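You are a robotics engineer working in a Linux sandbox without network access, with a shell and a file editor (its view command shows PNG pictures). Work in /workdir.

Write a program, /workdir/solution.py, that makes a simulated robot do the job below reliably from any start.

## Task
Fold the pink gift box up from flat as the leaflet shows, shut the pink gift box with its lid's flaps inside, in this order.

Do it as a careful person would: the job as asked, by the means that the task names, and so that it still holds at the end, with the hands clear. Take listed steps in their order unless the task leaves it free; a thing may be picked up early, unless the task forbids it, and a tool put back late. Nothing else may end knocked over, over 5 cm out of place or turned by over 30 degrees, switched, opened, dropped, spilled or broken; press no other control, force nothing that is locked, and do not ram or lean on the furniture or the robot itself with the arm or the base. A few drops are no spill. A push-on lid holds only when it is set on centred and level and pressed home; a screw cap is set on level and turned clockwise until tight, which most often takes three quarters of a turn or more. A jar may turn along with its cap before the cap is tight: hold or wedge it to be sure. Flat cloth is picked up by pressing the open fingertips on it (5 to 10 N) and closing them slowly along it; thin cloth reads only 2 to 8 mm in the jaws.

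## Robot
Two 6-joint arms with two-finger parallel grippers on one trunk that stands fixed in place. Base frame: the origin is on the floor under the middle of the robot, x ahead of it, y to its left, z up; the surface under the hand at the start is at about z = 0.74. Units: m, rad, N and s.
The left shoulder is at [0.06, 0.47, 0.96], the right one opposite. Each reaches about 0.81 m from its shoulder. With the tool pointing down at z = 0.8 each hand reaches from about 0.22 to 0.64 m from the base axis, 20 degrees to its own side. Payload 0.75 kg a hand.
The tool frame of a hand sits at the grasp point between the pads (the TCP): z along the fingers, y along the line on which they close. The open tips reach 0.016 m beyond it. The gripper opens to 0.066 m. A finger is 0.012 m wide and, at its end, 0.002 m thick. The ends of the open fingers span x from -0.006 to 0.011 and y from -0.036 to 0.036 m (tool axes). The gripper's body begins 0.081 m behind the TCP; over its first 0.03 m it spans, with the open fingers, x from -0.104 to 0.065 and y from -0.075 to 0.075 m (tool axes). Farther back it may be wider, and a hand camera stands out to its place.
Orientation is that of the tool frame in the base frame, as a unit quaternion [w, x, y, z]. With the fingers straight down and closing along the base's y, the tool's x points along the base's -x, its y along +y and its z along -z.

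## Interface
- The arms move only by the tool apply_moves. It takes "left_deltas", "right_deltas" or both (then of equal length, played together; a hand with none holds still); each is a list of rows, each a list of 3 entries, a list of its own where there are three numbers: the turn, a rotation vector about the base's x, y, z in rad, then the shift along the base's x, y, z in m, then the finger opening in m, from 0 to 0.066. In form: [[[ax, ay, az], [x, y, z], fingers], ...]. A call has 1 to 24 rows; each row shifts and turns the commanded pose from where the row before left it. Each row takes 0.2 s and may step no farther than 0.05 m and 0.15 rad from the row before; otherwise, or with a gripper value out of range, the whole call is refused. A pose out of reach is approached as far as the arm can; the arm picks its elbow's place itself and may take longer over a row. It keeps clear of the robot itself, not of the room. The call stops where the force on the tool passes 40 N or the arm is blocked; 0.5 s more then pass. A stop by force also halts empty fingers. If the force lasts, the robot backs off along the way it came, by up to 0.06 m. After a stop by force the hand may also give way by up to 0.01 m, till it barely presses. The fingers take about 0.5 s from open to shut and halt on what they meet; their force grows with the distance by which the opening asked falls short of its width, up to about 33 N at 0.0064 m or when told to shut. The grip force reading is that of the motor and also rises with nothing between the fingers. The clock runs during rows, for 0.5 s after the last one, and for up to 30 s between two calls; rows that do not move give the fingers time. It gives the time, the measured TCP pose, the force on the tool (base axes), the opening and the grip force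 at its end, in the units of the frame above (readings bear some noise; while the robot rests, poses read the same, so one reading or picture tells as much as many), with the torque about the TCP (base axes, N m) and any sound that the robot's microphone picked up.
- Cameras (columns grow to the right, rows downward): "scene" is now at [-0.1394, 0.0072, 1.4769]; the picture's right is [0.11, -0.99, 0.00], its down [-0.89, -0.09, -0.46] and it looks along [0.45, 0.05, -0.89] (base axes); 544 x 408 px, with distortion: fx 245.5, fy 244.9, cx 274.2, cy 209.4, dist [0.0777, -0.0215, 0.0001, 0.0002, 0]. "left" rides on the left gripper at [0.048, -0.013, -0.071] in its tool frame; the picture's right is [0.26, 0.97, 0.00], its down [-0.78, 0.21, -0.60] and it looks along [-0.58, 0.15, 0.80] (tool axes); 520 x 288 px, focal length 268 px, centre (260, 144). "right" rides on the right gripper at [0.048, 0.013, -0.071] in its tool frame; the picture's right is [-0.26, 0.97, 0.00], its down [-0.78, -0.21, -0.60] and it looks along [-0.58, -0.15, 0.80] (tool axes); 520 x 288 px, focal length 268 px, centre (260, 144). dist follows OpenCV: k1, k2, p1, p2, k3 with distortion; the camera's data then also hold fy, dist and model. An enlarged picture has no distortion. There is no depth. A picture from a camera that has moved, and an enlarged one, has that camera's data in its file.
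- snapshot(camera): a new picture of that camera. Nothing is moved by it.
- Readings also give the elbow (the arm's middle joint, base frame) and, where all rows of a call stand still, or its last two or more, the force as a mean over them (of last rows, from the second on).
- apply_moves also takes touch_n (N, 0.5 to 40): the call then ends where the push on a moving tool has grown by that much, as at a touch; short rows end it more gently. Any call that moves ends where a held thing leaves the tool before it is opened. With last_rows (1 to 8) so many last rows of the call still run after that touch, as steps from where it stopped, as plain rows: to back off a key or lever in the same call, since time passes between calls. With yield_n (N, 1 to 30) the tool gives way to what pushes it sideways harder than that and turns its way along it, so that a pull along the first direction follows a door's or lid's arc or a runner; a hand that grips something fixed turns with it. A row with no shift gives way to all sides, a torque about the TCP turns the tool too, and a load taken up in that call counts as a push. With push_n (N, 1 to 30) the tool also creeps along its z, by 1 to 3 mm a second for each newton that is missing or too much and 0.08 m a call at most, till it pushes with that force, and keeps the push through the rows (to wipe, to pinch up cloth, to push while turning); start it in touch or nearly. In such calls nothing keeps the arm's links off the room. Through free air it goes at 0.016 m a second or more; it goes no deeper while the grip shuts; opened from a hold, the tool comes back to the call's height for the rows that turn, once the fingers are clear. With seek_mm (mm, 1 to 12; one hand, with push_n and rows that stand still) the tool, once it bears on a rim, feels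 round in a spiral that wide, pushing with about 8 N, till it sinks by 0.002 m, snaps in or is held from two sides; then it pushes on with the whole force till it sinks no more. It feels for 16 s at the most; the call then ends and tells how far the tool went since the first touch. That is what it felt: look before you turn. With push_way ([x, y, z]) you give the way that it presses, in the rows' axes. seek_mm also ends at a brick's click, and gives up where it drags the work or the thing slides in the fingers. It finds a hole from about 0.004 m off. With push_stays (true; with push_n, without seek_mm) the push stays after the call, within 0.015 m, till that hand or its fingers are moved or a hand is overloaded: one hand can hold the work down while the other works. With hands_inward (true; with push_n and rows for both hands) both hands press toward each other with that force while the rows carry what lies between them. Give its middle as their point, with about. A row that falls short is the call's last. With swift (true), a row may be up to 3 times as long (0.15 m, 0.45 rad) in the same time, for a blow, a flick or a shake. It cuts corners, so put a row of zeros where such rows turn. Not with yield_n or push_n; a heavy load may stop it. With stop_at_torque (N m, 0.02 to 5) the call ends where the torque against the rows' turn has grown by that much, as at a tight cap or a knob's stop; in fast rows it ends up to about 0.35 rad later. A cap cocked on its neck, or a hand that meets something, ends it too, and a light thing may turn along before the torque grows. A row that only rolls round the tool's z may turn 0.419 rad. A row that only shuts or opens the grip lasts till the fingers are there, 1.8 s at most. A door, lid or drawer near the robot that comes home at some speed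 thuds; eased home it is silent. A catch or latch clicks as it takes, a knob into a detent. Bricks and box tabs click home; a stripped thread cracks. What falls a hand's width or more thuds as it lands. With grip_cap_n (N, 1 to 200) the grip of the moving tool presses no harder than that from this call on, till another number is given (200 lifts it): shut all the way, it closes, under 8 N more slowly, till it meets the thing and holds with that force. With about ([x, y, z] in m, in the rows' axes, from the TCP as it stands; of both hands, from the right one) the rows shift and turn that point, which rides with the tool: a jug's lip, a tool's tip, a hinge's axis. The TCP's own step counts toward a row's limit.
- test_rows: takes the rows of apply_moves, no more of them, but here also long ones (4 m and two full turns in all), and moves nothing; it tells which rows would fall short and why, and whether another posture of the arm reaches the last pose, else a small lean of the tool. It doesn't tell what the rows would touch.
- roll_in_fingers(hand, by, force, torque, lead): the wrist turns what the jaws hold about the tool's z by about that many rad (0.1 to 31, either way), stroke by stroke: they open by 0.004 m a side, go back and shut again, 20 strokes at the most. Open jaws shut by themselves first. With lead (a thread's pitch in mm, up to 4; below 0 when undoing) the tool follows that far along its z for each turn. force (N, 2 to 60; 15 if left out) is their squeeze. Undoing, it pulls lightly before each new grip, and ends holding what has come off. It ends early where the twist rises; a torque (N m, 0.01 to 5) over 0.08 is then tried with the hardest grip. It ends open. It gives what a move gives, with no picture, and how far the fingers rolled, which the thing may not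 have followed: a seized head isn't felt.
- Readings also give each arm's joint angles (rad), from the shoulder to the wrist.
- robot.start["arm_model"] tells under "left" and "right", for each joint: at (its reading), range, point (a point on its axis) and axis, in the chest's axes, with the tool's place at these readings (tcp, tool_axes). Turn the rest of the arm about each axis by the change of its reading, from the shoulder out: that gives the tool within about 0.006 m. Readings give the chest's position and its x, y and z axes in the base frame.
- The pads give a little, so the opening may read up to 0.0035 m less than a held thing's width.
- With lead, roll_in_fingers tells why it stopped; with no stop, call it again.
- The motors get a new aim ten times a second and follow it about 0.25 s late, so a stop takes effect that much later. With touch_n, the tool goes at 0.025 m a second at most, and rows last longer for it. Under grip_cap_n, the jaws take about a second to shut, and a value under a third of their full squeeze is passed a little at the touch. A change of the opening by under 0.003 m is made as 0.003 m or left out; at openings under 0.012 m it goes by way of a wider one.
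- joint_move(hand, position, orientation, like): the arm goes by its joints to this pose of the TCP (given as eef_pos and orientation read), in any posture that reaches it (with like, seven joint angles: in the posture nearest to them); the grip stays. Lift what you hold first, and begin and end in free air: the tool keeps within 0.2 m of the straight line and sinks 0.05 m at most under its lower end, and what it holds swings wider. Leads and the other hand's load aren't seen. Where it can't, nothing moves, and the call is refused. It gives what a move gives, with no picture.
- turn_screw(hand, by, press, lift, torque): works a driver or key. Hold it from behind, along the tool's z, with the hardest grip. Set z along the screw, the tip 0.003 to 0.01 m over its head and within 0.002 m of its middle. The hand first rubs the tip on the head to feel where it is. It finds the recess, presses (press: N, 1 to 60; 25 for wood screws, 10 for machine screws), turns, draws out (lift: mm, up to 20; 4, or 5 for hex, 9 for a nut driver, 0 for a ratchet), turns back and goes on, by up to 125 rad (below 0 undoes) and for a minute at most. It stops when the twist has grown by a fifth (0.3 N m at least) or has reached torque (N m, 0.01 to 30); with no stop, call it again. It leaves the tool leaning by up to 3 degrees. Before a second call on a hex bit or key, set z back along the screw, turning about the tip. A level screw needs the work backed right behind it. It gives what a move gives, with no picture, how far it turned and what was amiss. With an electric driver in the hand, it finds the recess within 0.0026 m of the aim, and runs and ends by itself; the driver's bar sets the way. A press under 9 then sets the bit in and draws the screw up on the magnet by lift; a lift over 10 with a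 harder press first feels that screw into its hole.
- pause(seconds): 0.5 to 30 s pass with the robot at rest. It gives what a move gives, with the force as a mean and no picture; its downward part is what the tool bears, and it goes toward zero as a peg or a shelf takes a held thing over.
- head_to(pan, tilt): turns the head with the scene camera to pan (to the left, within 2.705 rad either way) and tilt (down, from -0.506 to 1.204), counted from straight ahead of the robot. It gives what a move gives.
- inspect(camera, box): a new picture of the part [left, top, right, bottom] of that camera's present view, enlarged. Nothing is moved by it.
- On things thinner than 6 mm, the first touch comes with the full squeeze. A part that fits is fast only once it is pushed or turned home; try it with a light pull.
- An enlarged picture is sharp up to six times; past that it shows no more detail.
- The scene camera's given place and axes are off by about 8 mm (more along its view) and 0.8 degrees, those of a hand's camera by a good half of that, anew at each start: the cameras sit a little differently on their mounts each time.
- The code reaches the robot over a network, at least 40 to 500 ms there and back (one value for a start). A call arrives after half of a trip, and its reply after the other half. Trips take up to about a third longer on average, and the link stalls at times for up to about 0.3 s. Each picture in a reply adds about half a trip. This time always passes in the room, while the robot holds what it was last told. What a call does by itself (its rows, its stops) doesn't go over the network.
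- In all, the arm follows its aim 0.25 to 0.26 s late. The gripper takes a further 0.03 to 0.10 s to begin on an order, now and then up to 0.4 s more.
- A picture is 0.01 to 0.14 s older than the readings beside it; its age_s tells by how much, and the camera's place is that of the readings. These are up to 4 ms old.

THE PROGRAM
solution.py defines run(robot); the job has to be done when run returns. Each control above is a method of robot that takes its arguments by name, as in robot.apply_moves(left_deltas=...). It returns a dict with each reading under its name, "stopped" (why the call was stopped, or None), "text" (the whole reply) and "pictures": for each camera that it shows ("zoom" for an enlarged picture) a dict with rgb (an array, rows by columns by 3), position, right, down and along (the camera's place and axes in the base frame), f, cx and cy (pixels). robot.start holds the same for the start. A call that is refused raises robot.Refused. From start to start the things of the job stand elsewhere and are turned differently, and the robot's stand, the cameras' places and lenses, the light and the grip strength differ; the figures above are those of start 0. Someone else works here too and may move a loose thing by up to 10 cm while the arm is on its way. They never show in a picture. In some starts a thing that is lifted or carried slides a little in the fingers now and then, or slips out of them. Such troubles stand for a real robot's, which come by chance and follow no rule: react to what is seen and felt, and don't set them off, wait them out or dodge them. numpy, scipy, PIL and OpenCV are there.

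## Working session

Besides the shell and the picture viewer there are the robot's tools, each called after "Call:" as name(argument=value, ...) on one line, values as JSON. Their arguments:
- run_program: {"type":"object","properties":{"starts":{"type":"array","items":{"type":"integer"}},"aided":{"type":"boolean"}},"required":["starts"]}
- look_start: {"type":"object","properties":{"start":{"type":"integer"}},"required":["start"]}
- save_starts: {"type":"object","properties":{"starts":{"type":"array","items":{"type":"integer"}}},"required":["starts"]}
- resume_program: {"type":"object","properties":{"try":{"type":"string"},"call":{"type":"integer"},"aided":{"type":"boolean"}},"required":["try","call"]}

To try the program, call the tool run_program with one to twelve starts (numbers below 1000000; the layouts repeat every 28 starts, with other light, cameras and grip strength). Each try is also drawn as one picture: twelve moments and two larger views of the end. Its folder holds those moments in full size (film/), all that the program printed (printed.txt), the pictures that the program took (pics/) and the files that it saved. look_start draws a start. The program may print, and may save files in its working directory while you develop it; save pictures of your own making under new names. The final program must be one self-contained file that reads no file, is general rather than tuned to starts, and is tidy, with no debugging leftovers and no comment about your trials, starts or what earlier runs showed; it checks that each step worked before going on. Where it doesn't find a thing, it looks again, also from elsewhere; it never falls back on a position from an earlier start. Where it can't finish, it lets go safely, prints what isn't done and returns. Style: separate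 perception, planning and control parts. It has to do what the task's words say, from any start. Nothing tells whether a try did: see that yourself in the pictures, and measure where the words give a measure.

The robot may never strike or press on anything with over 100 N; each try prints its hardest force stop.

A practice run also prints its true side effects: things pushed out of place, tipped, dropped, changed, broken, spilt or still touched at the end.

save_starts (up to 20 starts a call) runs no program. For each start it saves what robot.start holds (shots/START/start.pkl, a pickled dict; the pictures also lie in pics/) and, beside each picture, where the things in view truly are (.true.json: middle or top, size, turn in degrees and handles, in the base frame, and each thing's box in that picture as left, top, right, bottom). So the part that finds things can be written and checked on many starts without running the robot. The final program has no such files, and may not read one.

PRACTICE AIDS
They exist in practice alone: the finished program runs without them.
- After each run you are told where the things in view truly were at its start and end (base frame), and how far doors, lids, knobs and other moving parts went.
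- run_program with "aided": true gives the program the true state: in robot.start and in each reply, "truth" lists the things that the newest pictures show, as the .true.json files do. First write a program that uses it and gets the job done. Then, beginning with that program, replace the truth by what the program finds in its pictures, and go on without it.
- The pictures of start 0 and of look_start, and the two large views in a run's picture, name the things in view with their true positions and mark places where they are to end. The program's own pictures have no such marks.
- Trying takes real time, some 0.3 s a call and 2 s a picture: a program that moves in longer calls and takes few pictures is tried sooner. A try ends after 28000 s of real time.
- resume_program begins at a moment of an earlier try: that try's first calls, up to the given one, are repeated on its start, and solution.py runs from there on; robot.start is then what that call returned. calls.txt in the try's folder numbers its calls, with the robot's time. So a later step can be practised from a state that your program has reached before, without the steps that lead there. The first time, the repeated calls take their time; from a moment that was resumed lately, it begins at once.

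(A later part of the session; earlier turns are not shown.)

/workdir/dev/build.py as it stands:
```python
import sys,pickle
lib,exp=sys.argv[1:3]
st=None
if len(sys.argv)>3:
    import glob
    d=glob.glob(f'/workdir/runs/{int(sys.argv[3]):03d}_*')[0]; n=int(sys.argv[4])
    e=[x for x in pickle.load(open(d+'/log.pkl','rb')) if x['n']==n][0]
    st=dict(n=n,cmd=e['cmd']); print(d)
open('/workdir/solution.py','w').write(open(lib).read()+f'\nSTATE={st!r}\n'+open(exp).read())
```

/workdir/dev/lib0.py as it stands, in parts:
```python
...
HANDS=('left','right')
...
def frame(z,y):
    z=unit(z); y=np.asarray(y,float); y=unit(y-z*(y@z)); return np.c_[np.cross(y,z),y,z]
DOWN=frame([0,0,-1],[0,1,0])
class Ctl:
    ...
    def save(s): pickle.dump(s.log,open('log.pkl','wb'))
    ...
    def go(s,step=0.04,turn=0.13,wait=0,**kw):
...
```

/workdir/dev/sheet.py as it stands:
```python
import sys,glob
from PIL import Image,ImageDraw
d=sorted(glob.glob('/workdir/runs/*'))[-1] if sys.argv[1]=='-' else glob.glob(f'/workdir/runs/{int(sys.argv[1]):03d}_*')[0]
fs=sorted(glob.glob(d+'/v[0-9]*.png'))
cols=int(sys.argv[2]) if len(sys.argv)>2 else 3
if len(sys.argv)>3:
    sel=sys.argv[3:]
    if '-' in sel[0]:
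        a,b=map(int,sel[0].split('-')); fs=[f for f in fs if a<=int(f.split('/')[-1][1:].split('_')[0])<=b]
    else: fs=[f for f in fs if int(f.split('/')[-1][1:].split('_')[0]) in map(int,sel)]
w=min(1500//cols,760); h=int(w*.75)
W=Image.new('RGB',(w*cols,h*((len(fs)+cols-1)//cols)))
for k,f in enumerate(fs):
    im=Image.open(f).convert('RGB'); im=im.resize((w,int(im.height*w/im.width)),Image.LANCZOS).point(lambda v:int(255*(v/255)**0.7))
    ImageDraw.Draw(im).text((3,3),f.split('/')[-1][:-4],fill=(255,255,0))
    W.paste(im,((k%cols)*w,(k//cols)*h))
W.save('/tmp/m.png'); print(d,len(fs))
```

Call:
resume_program(try="runs/005_start0", call=25, aided=true)

```text
start 0: the program ran to its end; ended at 38 s after 19 calls; force stops 0; side effects: gift box is still touched; picture: runs/006_start0/film.png
truly, at the start (base frame, m): pink gift box middle [0.471, 0.002, 0.741], turned -1.0 degrees; pink gift box left front ear middle [0.356, -0.096, 0.741], turned to -0.0 degrees (shut 90.0, open 0.0); pink gift box inner wall middle [0.468, -0.146, 0.741], turned to 0.0 degrees (shut 90.0, open 0.0); pink gift box wall top middle [0.468, -0.122, 0.741], turned to -0.0 degrees (shut 90.0, open 0.0); pink gift box left back ear middle [0.36, 0.102, 0.741], turned to 0.0 degrees (shut 90.0, open 0.0); pink gift box front wall middle [0.469, -0.097, 0.741], turned to -0.0 degrees (shut 90.0, open 0.0); pink gift box left lid wing middle [0.372, 0.198, 0.741], turned to 0.0 degrees (shut 90.0, open 0.0); pink gift box left side middle [0.358, 0.004, 0.741], turned to 0.0 degrees (shut 90.0, open 0.0); pink gift box back wall middle [0.473, 0.1, 0.741], turned to -0.0 degrees (shut 90.0, open 0.0); pink gift box lid middle [0.475, 0.193, 0.741], turned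 to 0.0 degrees (shut 90.0, open 0.0); pink gift box right front ear middle [0.582, -0.101, 0.741], turned to -0.0 degrees (shut 90.0, open 0.0); pink gift box lid flap middle [0.477, 0.281, 0.741], turned to 0.0 degrees (shut 90.0, open 0.0); pink gift box right side middle [0.584, -0.001, 0.741], turned to 0.0 degrees (shut 90.0, open 0.0); pink gift box right back ear middle [0.586, 0.097, 0.741], turned to 0.0 degrees (shut 90.0, open 0.0); pink gift box right lid wing middle [0.579, 0.193, 0.741], turned to 0.0 degrees (shut 90.0, open 0.0); leaflet middle [0.743, -0.09, 0.873], turned -89.0 degrees
truly, at the end (base frame, m): pink gift box middle [0.48, -0.003, 0.741], turned 1.0 degrees; pink gift box back wall middle [0.478, 0.096, 0.741], turned to 0.2 degrees (shut 90.0, open 0.0); pink gift box left side middle [0.367, -0.005, 0.741], turned to 0.1 degrees (shut 90.0, open 0.0); pink gift box left front ear middle [0.368, -0.105, 0.742], turned to -0.0 degrees (shut 90.0, open 0.0); pink gift box left back ear middle [0.365, 0.093, 0.742], turned to 0.2 degrees (shut 90.0, open 0.0); pink gift box right back ear middle [0.591, 0.097, 0.742], turned to 0.1 degrees (shut 90.0, open 0.0); pink gift box lid middle [0.477, 0.189, 0.742], turned to -0.2 degrees (shut 90.0, open 0.0); pink gift box right side middle [0.593, -0.001, 0.742], turned to 0.1 degrees (shut 90.0, open 0.0); pink gift box front wall middle [0.481, -0.101, 0.742], turned to 0.2 degrees (shut 90.0, open 0.0); pink gift box wall top middle [0.482, -0.126, 0.742], turned to -0.0 degrees (shut 90.0, open 0.0); pink gift box left lid wing middle [0.373, 0.19, 0.742], turned to 0.0 degrees (shut 90.0, open 0.0); pink gift box inner wall middle [0.482, -0.15, 0.742], turned to -0.0 degrees (shut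 90.0, open 0.0); pink gift box right lid wing middle [0.58, 0.193, 0.742], turned to -0.0 degrees (shut 90.0, open 0.0); pink gift box right front ear middle [0.594, -0.101, 0.742], turned to -0.0 degrees (shut 90.0, open 0.0); pink gift box lid flap middle [0.475, 0.277, 0.742], turned to 0.0 degrees (shut 90.0, open 0.0); leaflet middle [0.743, -0.09, 0.873], turned -89.0 degrees
truly, parts that move: pink gift box left front ear turns from 90 (shut) to 0 (open) degrees: -0 at the start, -0 to -0 on the way, -0 at the end; pink gift box inner wall turns from 90 (shut) to 0 (open) degrees: 0 at the start, 0 to 0 on the way, -0 at the end; pink gift box wall top turns from 90 (shut) to 0 (open) degrees: -0 at the start, -0 to -0 on the way, -0 at the end; pink gift box left back ear turns from 90 (shut) to 0 (open) degrees: 0 at the start, 0 to 0.2 on the way, 0.2 at the end; pink gift box front wall turns from 90 (shut) to 0 (open) degrees: -0 at the start, -0 to 0.2 on the way, 0.2 at the end; pink gift box left lid wing turns from 90 (shut) to 0 (open) degrees: 0 at the start, 0 to 0 on the way, 0 at the end; pink gift box left side turns from 90 (shut) to 0 (open) degrees: 0 at the start, 0 to 0.2 on the way, 0.1 at the end; pink gift box back wall turns from 90 (shut) to 0 (open) degrees: -0 at the start, -0 to 0.3 on the way, 0.2 at the end
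27  r p [ 0.3568 -0.0509  0.7734] err [-11.   -5.4 -14.6] rot [-1.5  2.2  1.3] F [-1.8  0.3 -5.7] w 0.0659 
28  box [0.48, -0.003, 0.741] 1.0 
29  r p [ 0.3654 -0.0549  0.777 ] err [ -4.4  -9.4 -15. ] rot [-1.6  2.2  0.4] F [-1.  -0.4 -6.1] w 0.0659 
30  box [0.48, -0.003, 0.741] 1.0 
31  r p [ 0.3664 -0.053   0.7808] err [ -5.4  -7.4 -15.2] rot [-1.6  2.1  0.7] F [-0.3 -0.3 -6.6] w 0.0659 
32  box [0.48, -0.003, 0.741] 1.0 
33  r p [ 0.371  -0.054   0.7839] err [ -3.8  -8.4 -16.1] rot [-1.6  2.2  0.6] F [-0.7  0.  -6.4] w 0.0659 
34  box [0.48, -0.003, 0.741] 1.0 
35  r p [ 0.3744 -0.0535  0.7891] err [ -5.4  -7.8 -15.9] rot [-1.6  2.2  0.6] F [ 0.7 -0.4 -5.9] w 0.0659 
36  box [0.48, -0.003, 0.741] 1.0 
37  r p [ 0.3843 -0.0546  0.7947] err [ -3.5  -8.7 -15.3] rot [-1.6  2.2  0.6] F [ 0.3 -0.3 -5.6] w 0.0659 
38  box [0.48, -0.003, 0.741] 1.0 
39  r p [ 0.3942 -0.0521  0.8019] err [ -3.6  -6.  -10.1] rot [-1.   2.   0.5] F [-1.1 -3.7 -2.3] w 0.0659 
40  box [0.48, -0.003, 0.741] 1.0 
41  r p [ 0.406  -0.0502  0.8104] err [-1.8 -3.9 -1.6] rot [-0.3  1.6  0.4] F [-3.4 -7.9  0.9] w 0.0659 
42  box [0.48, -0.003, 0.741] 1.0 
43  r p [ 0.347  -0.0482  0.8037] err [-0.8 -3.1 -8.3] rot [-0.9  2.1  0.6] F [ 4.6  9.7 -5.4] w 0.0659 
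44  box [0.48, -0.003, 0.741] 1.0
```

```bash
cd /workdir; python3 dev/sheet.py - 3; cat $(ls -d runs/* | tail -1)/calls.txt | tail -22 | head -6
```

```text
/workdir/runs/006_start0 9
23 22.9 s apply_moves
24 23.9 s apply_moves
25 24.8 s apply_moves
26 25.1 s snapshot
27 26.2 s apply_moves
28 26.4 s snapshot
```

View /tmp/m.png

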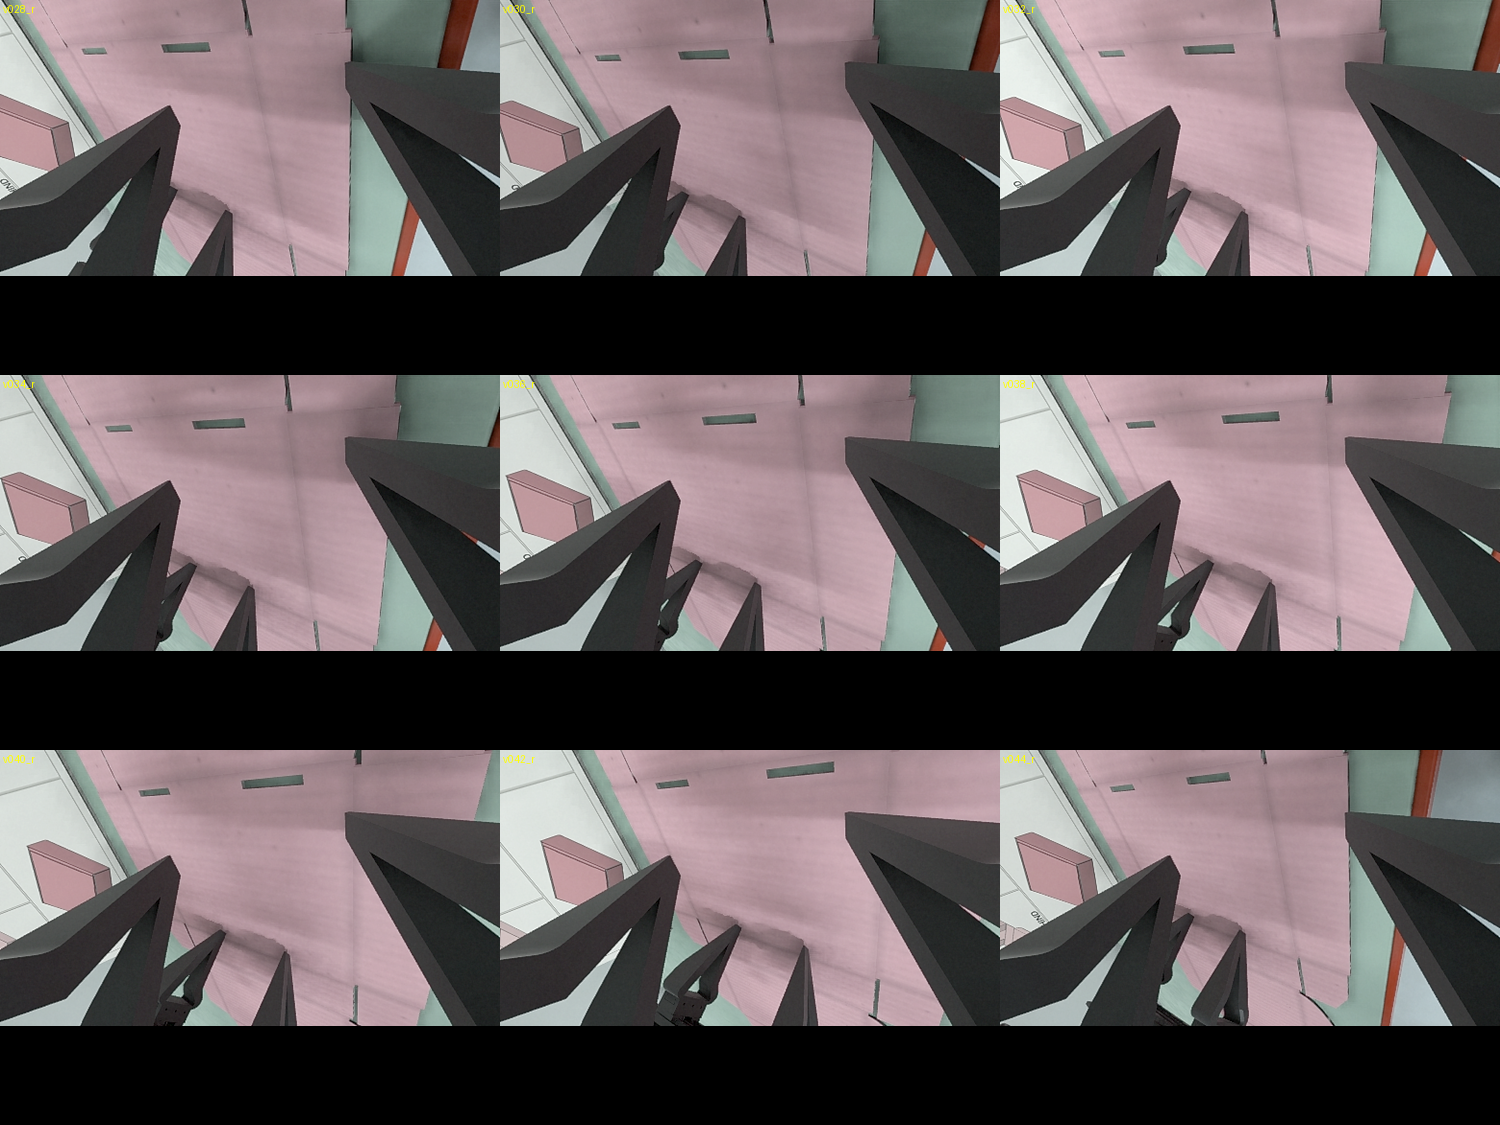

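```bash
cd /workdir; cat > dev/akin.py <<'EOF'
import numpy as np
from scipy.spatial.transform import Rotation as Rot
SIGN={'left':np.array([-1,1,1,-1,1,-1.]),'right':np.array([1,1,1,1,1,1.])}
SH={'left':np.array([0.06,0.47,0.96]),'right':np.array([0.06,-0.47,0.96])}
def Ry(a): c,s=np.cos(a),np.sin(a); return np.array([[c,0,s],[0,1,0],[-s,0,c]])
def Rz(a): c,s=np.cos(a),np.sin(a); return np.array([[c,-s,0],[s,c,0],[0,0,1]])
def joints(h,r): return np.array(r[h+'_joint angles'])[[0,1,3,4,5,6]]*SIGN[h]
def fk(h,q,jac=False):
    R0=Rz(q[0]); R1=R0@Ry(q[1]); E=SH[h]+R1@[0.05955,0,0.3]; R2=R1@Ry(q[2]); W=E+R2@[0,0,0.3]
    R3=R2@Rz(q[3]); R4=R3@Ry(q[4]); R=R4@Rz(q[5]); p=W+R[:,2]*0.1998
    if not jac: return p,R
    ax=[R0[:,2],R0[:,1],R0[:,1],R2[:,2],R3[:,1],R[:,2]]; pt=[SH[h],SH[h],E,W,W,W]
    return p,R,np.array([np.r_[np.cross(a,p-o),a] for a,o in zip(ax,pt)]).T
def ik(h,p,R,near=None):
    W=p-0.1998*R[:,2]-SH[h]; q0=np.arctan2(W[1],W[0]); r=np.hypot(W[0],W[1]); d=np.linalg.norm(W)
    L=np.hypot(0.05955,0.3); b=np.arctan2(0.05955,0.3)
    ce=(d*d-L*L-0.09)/(2*L*0.3)
    e=np.arccos(np.clip(ce,-1,1)); q1=np.arctan2(r,W[2])-np.arctan2(0.3*np.sin(e),L+0.3*np.cos(e))-b; q2=e+b
    M=(Rz(q0)@Ry(q1+q2)).T@R
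    q4=np.arccos(np.clip(M[2,2],-1,1)); q3=np.arctan2(M[1,2],M[0,2]); q5=np.arctan2(M[2,1],-M[2,0])
    q=np.array([q0,q1,q2,q3,q4,q5])
    if near is not None:
        w=lambda a:(a+np.pi)%(2*np.pi)-np.pi
        alt=np.array([q0,q1,q2,w(q3+np.pi),-q4,w(q5+np.pi)])
        if np.abs(w(alt-near)).sum()<np.abs(w(q-near)).sum(): q=alt
    return q
EOF
cat > dev/t2.py <<'EOF'
import sys; sys.path.insert(0,'dev')
from akin import *
import kin,pickle
np.set_printoptions(precision=1,suppress=True,linewidth=200)
for h in SIGN:
    q=np.array([.3,.4,0,1.2,.5,.7,.9]); p,R=kin.fk(h,q); p2,R2=fk(h,q[[0,1,3,4,5,6]]*SIGN[h]); print((p-p2)*1000,np.abs(R-R2).max())
for run,h in (('004','left'),('005','right'),('006','right')):
    for e in pickle.load(open(f'runs/{run}_start0/log.pkl','rb')):
        if e['name']!='apply_moves' or h+'_deltas' not in e['args']: continue
        r=e['r']; q=joints(h,r); qc=ik(h,np.array(e['cmd'][h][0]),np.array(e['cmd'][h][1]),q)
        p,R,J=fk(h,q,True); tau=J.T@np.r_[r[h+'_wrist_force'],r[h+'_moment']]
        print(e['n'],(q-qc)*1000,np.round(tau*10,1),(p-r[h+'_eef_pos'])*1000)
EOF
python3 dev/t2.py | awk 'NR<3 || NR%2==0'
```

```text
[-0.  0.  0.] 0.0007388293383427946
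[-0. -0. -0.] 0.0008366266939815459
2 [ 1.1  0.3  0.2 -0.2 -0.1  0.4] [-1.9  2.7  3.2 -0.3  0.9 -0.1] [ 0.4  0.3 -0.1]
4 [-6.3  3.   5.5 -5.  -2.1 -8.3] [ -0.1   2.  -27.5   0.6 -18.2  -0. ] [ 0.1  0.1 -0.1]
6 [-6.3  2.   9.5 -7.  -6.1 -8.3] [ -3.9  -0.9 -27.7  -1.1 -16.1   0.2] [ 0.3 -0.2 -0.1]
9 [ -2.5 -19.3  19.2  -5.  -12.5  -0.5] [  0.9 -14.8 -12.5  -0.9  -1.6  -0.9] [ 0.3 -0.2  0.6]
13 [ -2.5 -15.3  26.2  -3.  -19.5  -0.5] [ 0.2 -7.7  2.8 -0.9  4.9 -0.2] [ 0.1 -0.2 -0.1]
16 [ -5.  -17.8  30.8  -3.  -17.7  -4. ] [-0.2  7.4 33.7 -1.3 19.5 -0.5] [-0.  0.  0.]
18 [ -2.  -12.8  18.8  -3.  -13.7  -2. ] [-1.   1.  13.6 -2.1  7.9 -0.8] [ 0.  -0.5  0.8]
20 [ 2.5 -5.3  7.2 -3.  -7.5  2.5] [  3.   -9.  -16.9   0.5  -7.9  -0.1] [-0.7 -0.3  0.3]
22 [  1.5 -12.    7.1  -3.   -4.7   1.5] [  0.9 -12.6 -15.3  -0.2  -4.1  -0.2] [0.1 0.1 0.8]
24 [  1.5 -10.   16.1  -3.  -11.7   1.5] [  5.4 -14.9 -17.5   0.9  -5.9  -0.6] [ 0.   0.4 -0.4]
26 [  1.5  -3.3  19.2  -3.  -16.5   1.5] [-1.7  3.3  2.  -1.4 -1.6 -0.2] [ 0.2  0.1 -0.3]
28 [ -1.9 -19.5  12.8  -3.   -3.8  -1.9] [ -1.2 -13.8  -9.3  -0.2   0.3   0.1] [ 0.1  0.4 -0.3]
30 [ -1.9 -17.7  11.5  -3.   -2.4  -0.9] [  0.3 -10.9  -2.    0.5   4.2   0.1] [ 0.3 -0.1  0. ]
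32 [ -1.9 -18.1  12.7  -3.   -3.1  -0.9] [  0.8 -14.9  -6.1   0.9   2.7   0.2] [-0.1  0.4 -0.3]
34 [ -1.9 -20.8  14.2  -3.   -6.   -0.9] [ -0.5 -14.   -7.1   0.1   1.8   0.1] [ 0.3  0.  -0. ]
36 [ -0.9 -17.6  15.1  -3.   -5.1   1.1] [  1.6 -12.9  -3.8   0.8   3.3   0.1] [-0.   0.2 -0.3]
38 [ -0.9 -23.6  15.5  -3.   -1.5   1.1] [  1.3 -30.2  -4.5   0.5   9.2   0.1] [ 0.2  0.1 -0. ]
40 [ -0.9 -36.8  16.2  -3.    1.    6.1] [ -4.7 -69.8 -18.1  -1.2  13.2   0.7] [ 0.1 -0.2  0.3]
3 [-14.2 -16.3  -1.4  40.8  -7.9 -40.5] [  1.5 -20.9 -14.2  -2.3   0.2   1.1] [ 0.4 -0.3  0.2]
6 [ -8.  -24.5  10.2  39.   -8.8 -46.7] [  1.3 -17.4 -13.6  -2.3  -0.4   0.9] [ 0.1 -0.2 -0.2]
8 [ -8.  -24.4  11.9  34.9 -11.  -42.5] [  0.7 -19.9 -17.6  -3.3  -1.7   0.9] [0.2 0.1 0.5]
10 [ -6.  -29.5  15.9  34.   -6.4 -49.2] [  5.6 -46.3  -8.1  -0.5   9.2  -0.9] [-0.2 -0.6 -0.4]
14 [ 10.3 -29.3  23.4  32.1  -4.7 -52.3] [  2.6 -30.3  29.8   5.9  23.9  -2.2] [-0.2  0.2  0. ]
16 [ 24.5 -33.2  30.3  38.9   4.2 -70.5] [ 17.6 -44.6  40.9  10.1  33.4  -4.3] [ 0.3 -0.3 -0. ]
18 [ 37.4 -34.5  32.   42.1   5.8 -74.2] [ 28.1 -52.5  43.4  12.5  37.3  -5.2] [-0.4  0.3 -0.2]
22 [ 32.4 -16.2  25.6  39.8  -6.4 -60.1] [ 25.5 -16.4  31.9  10.7  16.6  -3. ] [ 0.1 -0.   0. ]
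24 [  4.4   1.8  18.9  34.6 -14.9 -38. ] [ 5.2 22.5 23.4  6.1  3.  -0.9] [0.2 0.2 0.4]
27 [  6.4  10.4  22.1  34.7 -14.2 -37.6] [ 9.8 28.8 15.9  5.7 -3.9 -0.6] [-0.1  0.2  0.6]
31 [ -4.8  14.6  17.9  31.6 -13.9 -35.4] [ 2.  32.8 17.6  4.3 -2.7 -0.7] [-0.3 -0.1  0.2]
35 [ -6.3  17.1  18.5  31.7 -13.1 -34.7] [-2.8 28.7 14.7  2.9 -1.9 -0.4] [ 0.1 -0.5 -0.7]
39 [ -7.1   4.6  14.8  34.4 -10.4 -39. ] [-6.4 16.4 18.2  2.8  5.1 -0.2] [-0.2  0.4  0.6]
43 [-10.7  10.8  -1.5  41.1  -9.  -50.3] [  9.1   8.9 -25.2  -2.5 -21.1   0.4] [-0.2 -0.1 -0.1]
```

```bash
cd /workdir; cat dev/akin.py dev/lib0.py > dev/lib1.py; cat > dev/e4.py <<'EOF'
def run(robot):
    c=Ctl(robot)
    try:
        t=np.radians(35)
        for k,(pl,RL,pr,RR) in enumerate([([0.38,0.18,0.86],DOWN,[0.36,-0.15,0.86],frame([np.sin(t),0,-np.cos(t)],[-1,0,0])),
                             ([0.52,0.15,0.86],frame([0.5,-0.4,-0.7],[1,1,0]),[0.40,-0.2,0.86],frame([0,0.7,-0.7],[1,0,0]))]):
            c.go(left=(pl,RL),right=(pr,RR))
            q0={h:ik(h,*c.cmd[h][:2],joints(h,c.r)) for h in HANDS}
            per=np.array([28,36,32,40,24,44]); amp=np.array([.035,.05,.05,.08,.06,.08])
            for i in range(56):
                ph=(i/per+0.25)%1; dq=amp*(1-4*np.abs(ph-0.5))
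                c.go(**{h:fk(h,q0[h]+dq) for h in HANDS})
    finally: c.save()
EOF
python3 dev/build.py dev/lib1.py dev/e4.py
cat > dev/plot.py <<'EOF'
import numpy as np,cv2
def plots(items,cols=3,w=480,h=300,out='/tmp/m.png'):
    ims=[]
    for title,series in items:
        im=np.full((h,w,3),255,np.uint8)
        X=np.concatenate([np.asarray(s[0],float) for s in series]); Y=np.concatenate([np.asarray(s[1],float) for s in series])
        x0,x1,y0,y1=np.nanmin(X),np.nanmax(X)+1e-9,np.nanmin(Y),np.nanmax(Y)+1e-9
        f=lambda x,y:(int(40+(x-x0)/(x1-x0)*(w-50)),int(h-20-(y-y0)/(y1-y0)*(h-40)))
        if y0<0<y1: cv2.line(im,f(x0,0),f(x1,0),(200,200,200))
        if x0<0<x1: cv2.line(im,f(0,y0),f(0,y1),(200,200,200))
        for s,col in zip(series,[(200,0,0),(0,0,220),(0,150,0),(0,150,200),(150,0,150),(90,90,90)]*4):
            P=[f(x,y) for x,y in zip(s[0],s[1])]
            for a,b in zip(P,P[1:]): cv2.line(im,a,b,col,1,cv2.LINE_AA)
            for a in P: cv2.circle(im,a,2,col,-1)
        cv2.putText(im,title,(45,13),0,0.45,(0,0,0))
        for v,p in ((y0,(0,h-20)),(y1,(0,26)),(x0,(40,h-4)),(x1,(w-50,h-4))): cv2.putText(im,f'{v:.3g}',p,0,0.4,(0,0,0))
        ims.append(im)
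    while len(ims)%cols: ims.append(np.full((h,w,3),255,np.uint8))
    cv2.imwrite(out,np.vstack([np.hstack(ims[i:i+cols]) for i in range(0,len(ims),cols)]))
EOF
cat > dev/t3.py <<'EOF'
import sys,glob; sys.path.insert(0,'dev')
from akin import *
from plot import plots
import pickle
L=pickle.load(open(sorted(glob.glob('runs/*'))[-1]+'/log.pkl','rb'))
S={}
for h in SIGN:
  for k,part in enumerate((L[1:57],L[58:])):
    D=[]
    for e in part:
        r=e['r']; q=joints(h,r); qc=ik(h,np.array(e['cmd'][h][0]),np.array(e['cmd'][h][1]),q)
        p,R,J=fk(h,q,True); tau=J.T@np.r_[r[h+'_wrist_force'],r[h+'_moment']]
        D.append([qc,q-qc,tau])
    S[h,k]=np.array(D)
plots([(f'j{j} err vs cmd',[((D[:,0,j]-D[:,0,j].mean())*1000,D[:,1,j]*1000) for D in S.values()]) for j in range(6)]+[(f'j{j} tau vs err',[(D[:,1,j]*1000,D[:,2,j]) for D in S.values()]) for j in range(6)])
EOF
```

```text
(no output)
```

Call:
run_program(starts=[0])

```text
start 0: the program ran to its end; ended at 117 s after 114 calls; force stops 0; side effects: none; picture: runs/007_start0/film.png
truly, at the start (base frame, m): pink gift box middle [0.471, 0.002, 0.741], turned -1.0 degrees; pink gift box left front ear middle [0.356, -0.096, 0.741], turned to -0.0 degrees (shut 90.0, open 0.0); pink gift box inner wall middle [0.468, -0.146, 0.741], turned to 0.0 degrees (shut 90.0, open 0.0); pink gift box wall top middle [0.468, -0.122, 0.741], turned to -0.0 degrees (shut 90.0, open 0.0); pink gift box left back ear middle [0.36, 0.102, 0.741], turned to 0.0 degrees (shut 90.0, open 0.0); pink gift box front wall middle [0.469, -0.097, 0.741], turned to -0.0 degrees (shut 90.0, open 0.0); pink gift box left lid wing middle [0.372, 0.198, 0.741], turned to 0.0 degrees (shut 90.0, open 0.0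); pink gift box left side middle [0.358, 0.004, 0.741], turned to 0.0 degrees (shut 90.0, open 0.0); pink gift box back wall middle [0.473, 0.1, 0.741], turned to -0.0 degrees (shut 90.0, open 0.0); pink gift box lid middle [0.475, 0.193, 0.741], turned to 0.0 degrees (shut 90.0, open 0.0); pink gift box right front ear middle [0.582, -0.101, 0.741], turned to -0.0 degrees (shut 90.0, open 0.0); pink gift box lid flap middle [0.477, 0.281, 0.741], turned to 0.0 degrees (shut 90.0, open 0.0); pink gift box right side middle [0.584, -0.001, 0.741], turned to 0.0 degrees (shut 90.0, open 0.0); pink gift box right back ear middle [0.586, 0.097, 0.741], turned to 0.0 degrees (shut 90.0, open 0.0); pink gift box right lid wing middle [0.579, 0.193, 0.741], turned to 0.0 degrees (shut 90.0, open 0.0); leaflet middle [0.743, -0.09, 0.873], turned -89.0 degrees
truly, at the end (base frame, m): pink gift box middle [0.471, 0.002, 0.741], turned -1.0 degrees; pink gift box lid middle [0.475, 0.193, 0.741], turned to 0.0 degrees (shut 90.0, open 0.0); pink gift box back wall middle [0.473, 0.1, 0.741], turned to -0.0 degrees (shut 90.0, open 0.0); pink gift box left lid wing middle [0.372, 0.198, 0.741], turned to 0.0 degrees (shut 90.0, open 0.0); pink gift box inner wall middle [0.468, -0.146, 0.741], turned to 0.0 degrees (shut 90.0, open 0.0); pink gift box wall top middle [0.468, -0.122, 0.741], turned to -0.0 degrees (shut 90.0, open 0.0); pink gift box left back ear middle [0.36, 0.102, 0.741], turned to 0.0 degrees (shut 90.0, open 0.0); pink gift box left front ear middle [0.356, -0.096, 0.741], turned to -0.0 degrees (shut 90.0, open 0.0); pink gift box front wall middle [0.469, -0.097, 0.741], turned to -0.0 degrees (shut 90.0, open 0.0); pink gift box lid flap middle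 [0.477, 0.281, 0.741], turned to 0.0 degrees (shut 90.0, open 0.0); pink gift box right lid wing middle [0.579, 0.193, 0.741], turned to 0.0 degrees (shut 90.0, open 0.0); pink gift box right back ear middle [0.586, 0.097, 0.741], turned to 0.0 degrees (shut 90.0, open 0.0); pink gift box left side middle [0.358, 0.004, 0.741], turned to 0.0 degrees (shut 90.0, open 0.0); pink gift box right front ear middle [0.582, -0.101, 0.741], turned to -0.0 degrees (shut 90.0, open 0.0); pink gift box right side middle [0.584, -0.001, 0.741], turned to 0.0 degrees (shut 90.0, open 0.0); leaflet middle [0.743, -0.09, 0.873], turned -89.0 degrees
truly, parts that move: pink gift box left front ear turns from 90 (shut) to 0 (open) degrees: -0 at the start, -0 to -0 on the way, -0 at the end; pink gift box inner wall turns from 90 (shut) to 0 (open) degrees: 0 at the start, 0 to 0 on the way, 0 at the end; pink gift box wall top turns from 90 (shut) to 0 (open) degrees: -0 at the start, -0 to -0 on the way, -0 at the end; pink gift box left back ear turns from 90 (shut) to 0 (open) degrees: 0 at the start, 0 to 0 on the way, 0 at the end; pink gift box front wall turns from 90 (shut) to 0 (open) degrees: -0 at the start, -0 to -0 on the way, -0 at the end; pink gift box left lid wing turns from 90 (shut) to 0 (open) degrees: 0 at the start, 0 to 0 on the way, 0 at the end; pink gift box left side turns from 90 (shut) to 0 (open) degrees: 0 at the start, 0 to 0 on the way, 0 at the end; pink gift box back wall turns from 90 (shut) to 0 (open) degrees: -0 at the start, -0 to -0 on the way, -0 at the end
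```

```bash
cd /workdir; python3 dev/t3.py
```

```text
(no output)
```

View /tmp/m.png

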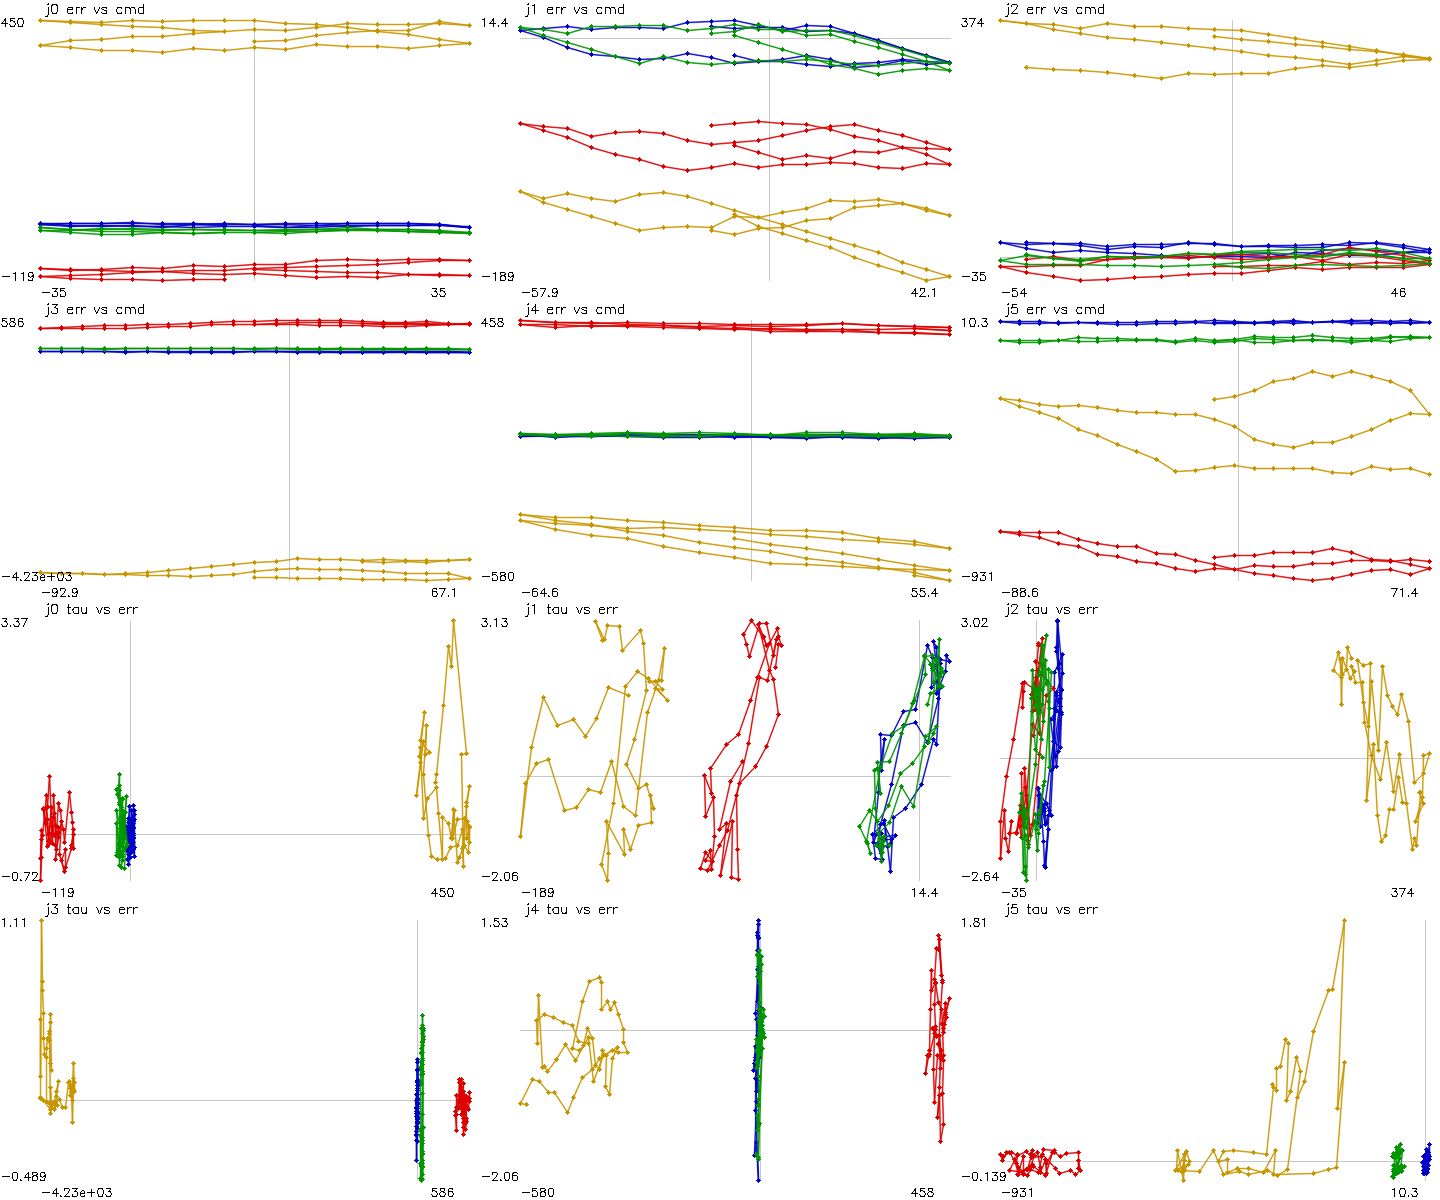

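```bash
cd /workdir; python3 - <<'EOF'
import pickle
L=pickle.load(open('runs/007_start0/log.pkl','rb'))
e=L[57]; print(len(e['args']['left_deltas'])); print(e['r']['stopped']); print(e['r']['text'])
print([ (x['n'],x['r']['stopped']) for x in L if x['r']['stopped']][:5])
EOF
sed -i 's/enumerate((L\[1:57\],L\[58:\]))/enumerate((L[1:57],))/' dev/t3.py; python3 dev/t3.py
```

```text
24
None
t: 61.6
left_eef_pos: [0.4567, 0.1648, 0.8627]
left_orientation: [0.192, 0.216, 0.956, -0.055]
left_wrist_force: [5.7, -6.1, -1.1]
left_moment: [0.22, 0.15, 0.01]
left_gripper_width: 0.0659
left_finger_force: 0.0
left_joint angles: [0.684, 0.407, 0.0, 1.751, -0.127, 0.595, 0.328]
left_elbow: [0.194, 0.361, 1.2119]
right_eef_pos: [0.3805, -0.1734, 0.8642]
right_orientation: [-0.319, 0.891, -0.066, 0.317]
right_wrist_force: [3.7, 7.5, -5.0]
right_moment: [0.07, 0.32, -0.4]
right_gripper_width: 0.0659
right_finger_force: 0.1
right_joint angles: [0.766, 0.215, 0.0, 2.388, -3.035, 0.396, 0.794]
right_elbow: [0.1481, -0.3851, 1.2399]
right hand out of reach, approached as far as the arm can: row 13 (row 13: joint 4 at its end (1 is at the shoulder); short by 0.003 m and 0.105 rad)
left joints allow a turn about the tool's z of: [3.316, -2.618]
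right joints allow a turn about the tool's z of: [2.269, -3.84]
chest position: [-0.0001, 0.0001, 0.96]
chest axes: [[1.0, 0.0, 0.0], [0.0, 1.0, 0.0], [0.0, 0.0, 1.0]]
head pan, tilt: [0.106, 1.098]
[]
```

View /tmp/m.png

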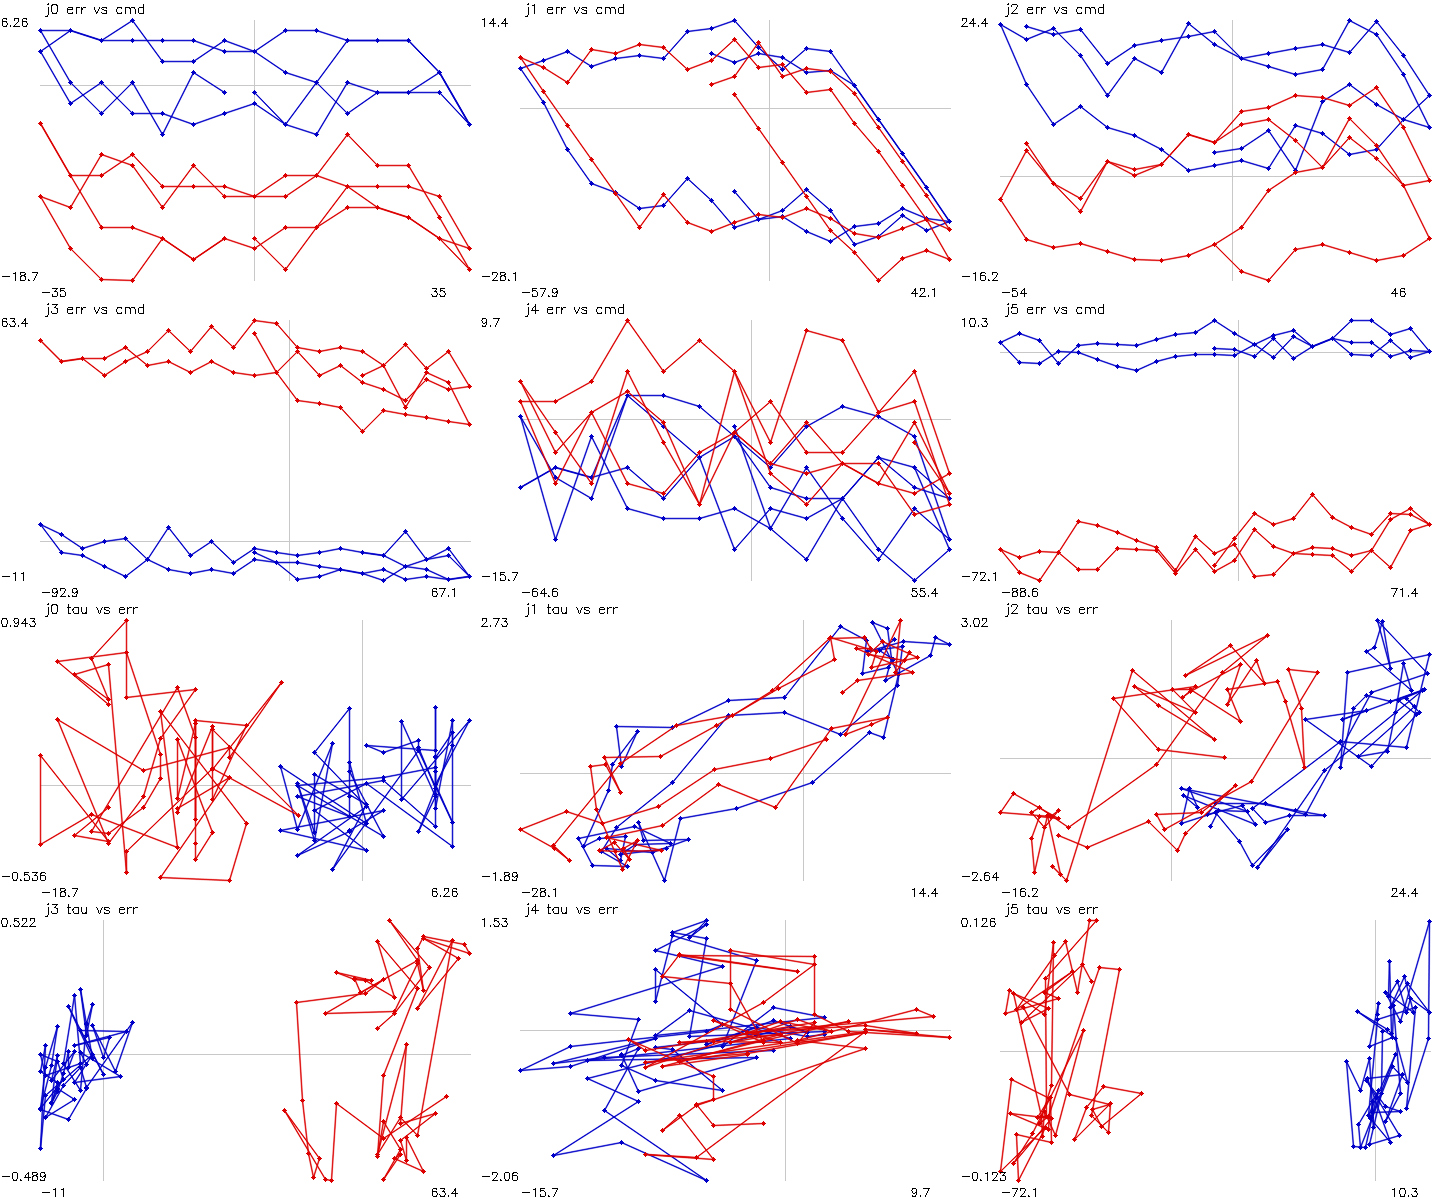

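```bash
cd /workdir; cat > dev/t4.py <<'EOF'
import sys,glob; sys.path.insert(0,'dev')
from akin import *
import pickle
from scipy.optimize import least_squares
np.set_printoptions(precision=1,suppress=True,linewidth=200)
L=pickle.load(open('runs/007_start0/log.pkl','rb'))
for h in SIGN:
    Q=[];QC=[];T=[];E=[]
    for e in L[1:57]:
        r=e['r']; q=joints(h,r); qc=ik(h,np.array(e['cmd'][h][0]),np.array(e['cmd'][h][1]),q)
        p,R,J=fk(h,q,True); T.append(J.T@np.r_[r[h+'_wrist_force'],r[h+'_moment']]); Q.append(q); QC.append(qc); E.append(np.array(r[h+'_eef_pos'])-e['cmd'][h][0])
    Q,QC,T,E=map(np.array,(Q,QC,T,E))
    def states(d):
        s=np.zeros(6); S=[s]
        for a,b in zip(QC,QC[1:]):
            s=np.clip(s+(b-a)/d,-1,1); S.append(s)
        return np.array(S)
    def fit(d,Y):
        A=np.c_[states(d)[:,:3],np.ones(len(Q))][6:]; co=np.linalg.lstsq(A,Y[6:],rcond=None)[0]; return co,Y[6:]-A@co
    s=least_squares(lambda x:fit(np.r_[x/1000,.003,.003,.003],E*1000)[1].ravel(),[3,14,8],diff_step=.05)
    d=np.r_[s.x/1000,.003,.003,.003]; print(h,s.x)
    for Y in ((Q-QC)*1000,E*1000):
        co,res=fit(d,Y); print(co); print('res',res.std(0))
    print('q',Q.mean(0)*10)
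    print(fk(h,Q.mean(0),True)[2][:3]*100)
EOF
python3 dev/t4.py
```

```text
left [ 3.6 12.7  5.3]
[[ -2.6   0.1   0.4   1.1  -1.5  -0.2]
 [  0.3 -13.2   0.2  -2.5   0.6  -2.4]
 [ -0.6  -0.3  -7.2   0.9   1.2  -0.2]
 [  0.9  -5.   13.5  -4.9  -5.4   2. ]]
res [1.5 2.2 3.1 3.1 3.8 3. ]
[[-0.5 -0.9 -0.1]
 [ 0.6 -1.1  5.7]
 [ 1.6 -1.6  1.8]
 [-2.5  1.7 -1.3]]
res [0.8 0.6 0.9]
q [-7.4  4.1 17.1  0.1 10.4 -7.3]
[[ 28.4  -7.8 -26.5  11.6 -14.8   0. ]
 [ 31.6   7.1  24.   12.7  13.5  -0. ]
 [ -0.  -42.5 -25.2   0.1   0.4  -0. ]]
right [ 4.7 14.6  5.3]
[[ -3.4  -0.5  -1.3   0.   -1.6   0.2]
 [ -0.2 -14.1   1.9  -4.3   0.7  -0.2]
 [  0.9   0.6  -7.8   1.1   1.8   0.3]
 [-11.7  -6.5  -2.8  49.7  -0.9 -61.7]]
res [2.  2.6 4.6 6.1 4.4 5.8]
[[ 1.2 -0.5  0.3]
 [ 0.7  0.6  5.8]
 [ 1.1  2.1  1.6]
 [-0.7 -2.4  0. ]]
res [0.7 1.2 0.6]
q [10.3  3.1 20.  -8.2  7.   0.8]
[[-31.4  -5.4 -19.  -10.8   1.2   0. ]
 [ 29.7  -9.1 -32.   -1.  -19.9  -0. ]
 [  0.  -42.2 -27.2  -6.9   1.1   0. ]]
```

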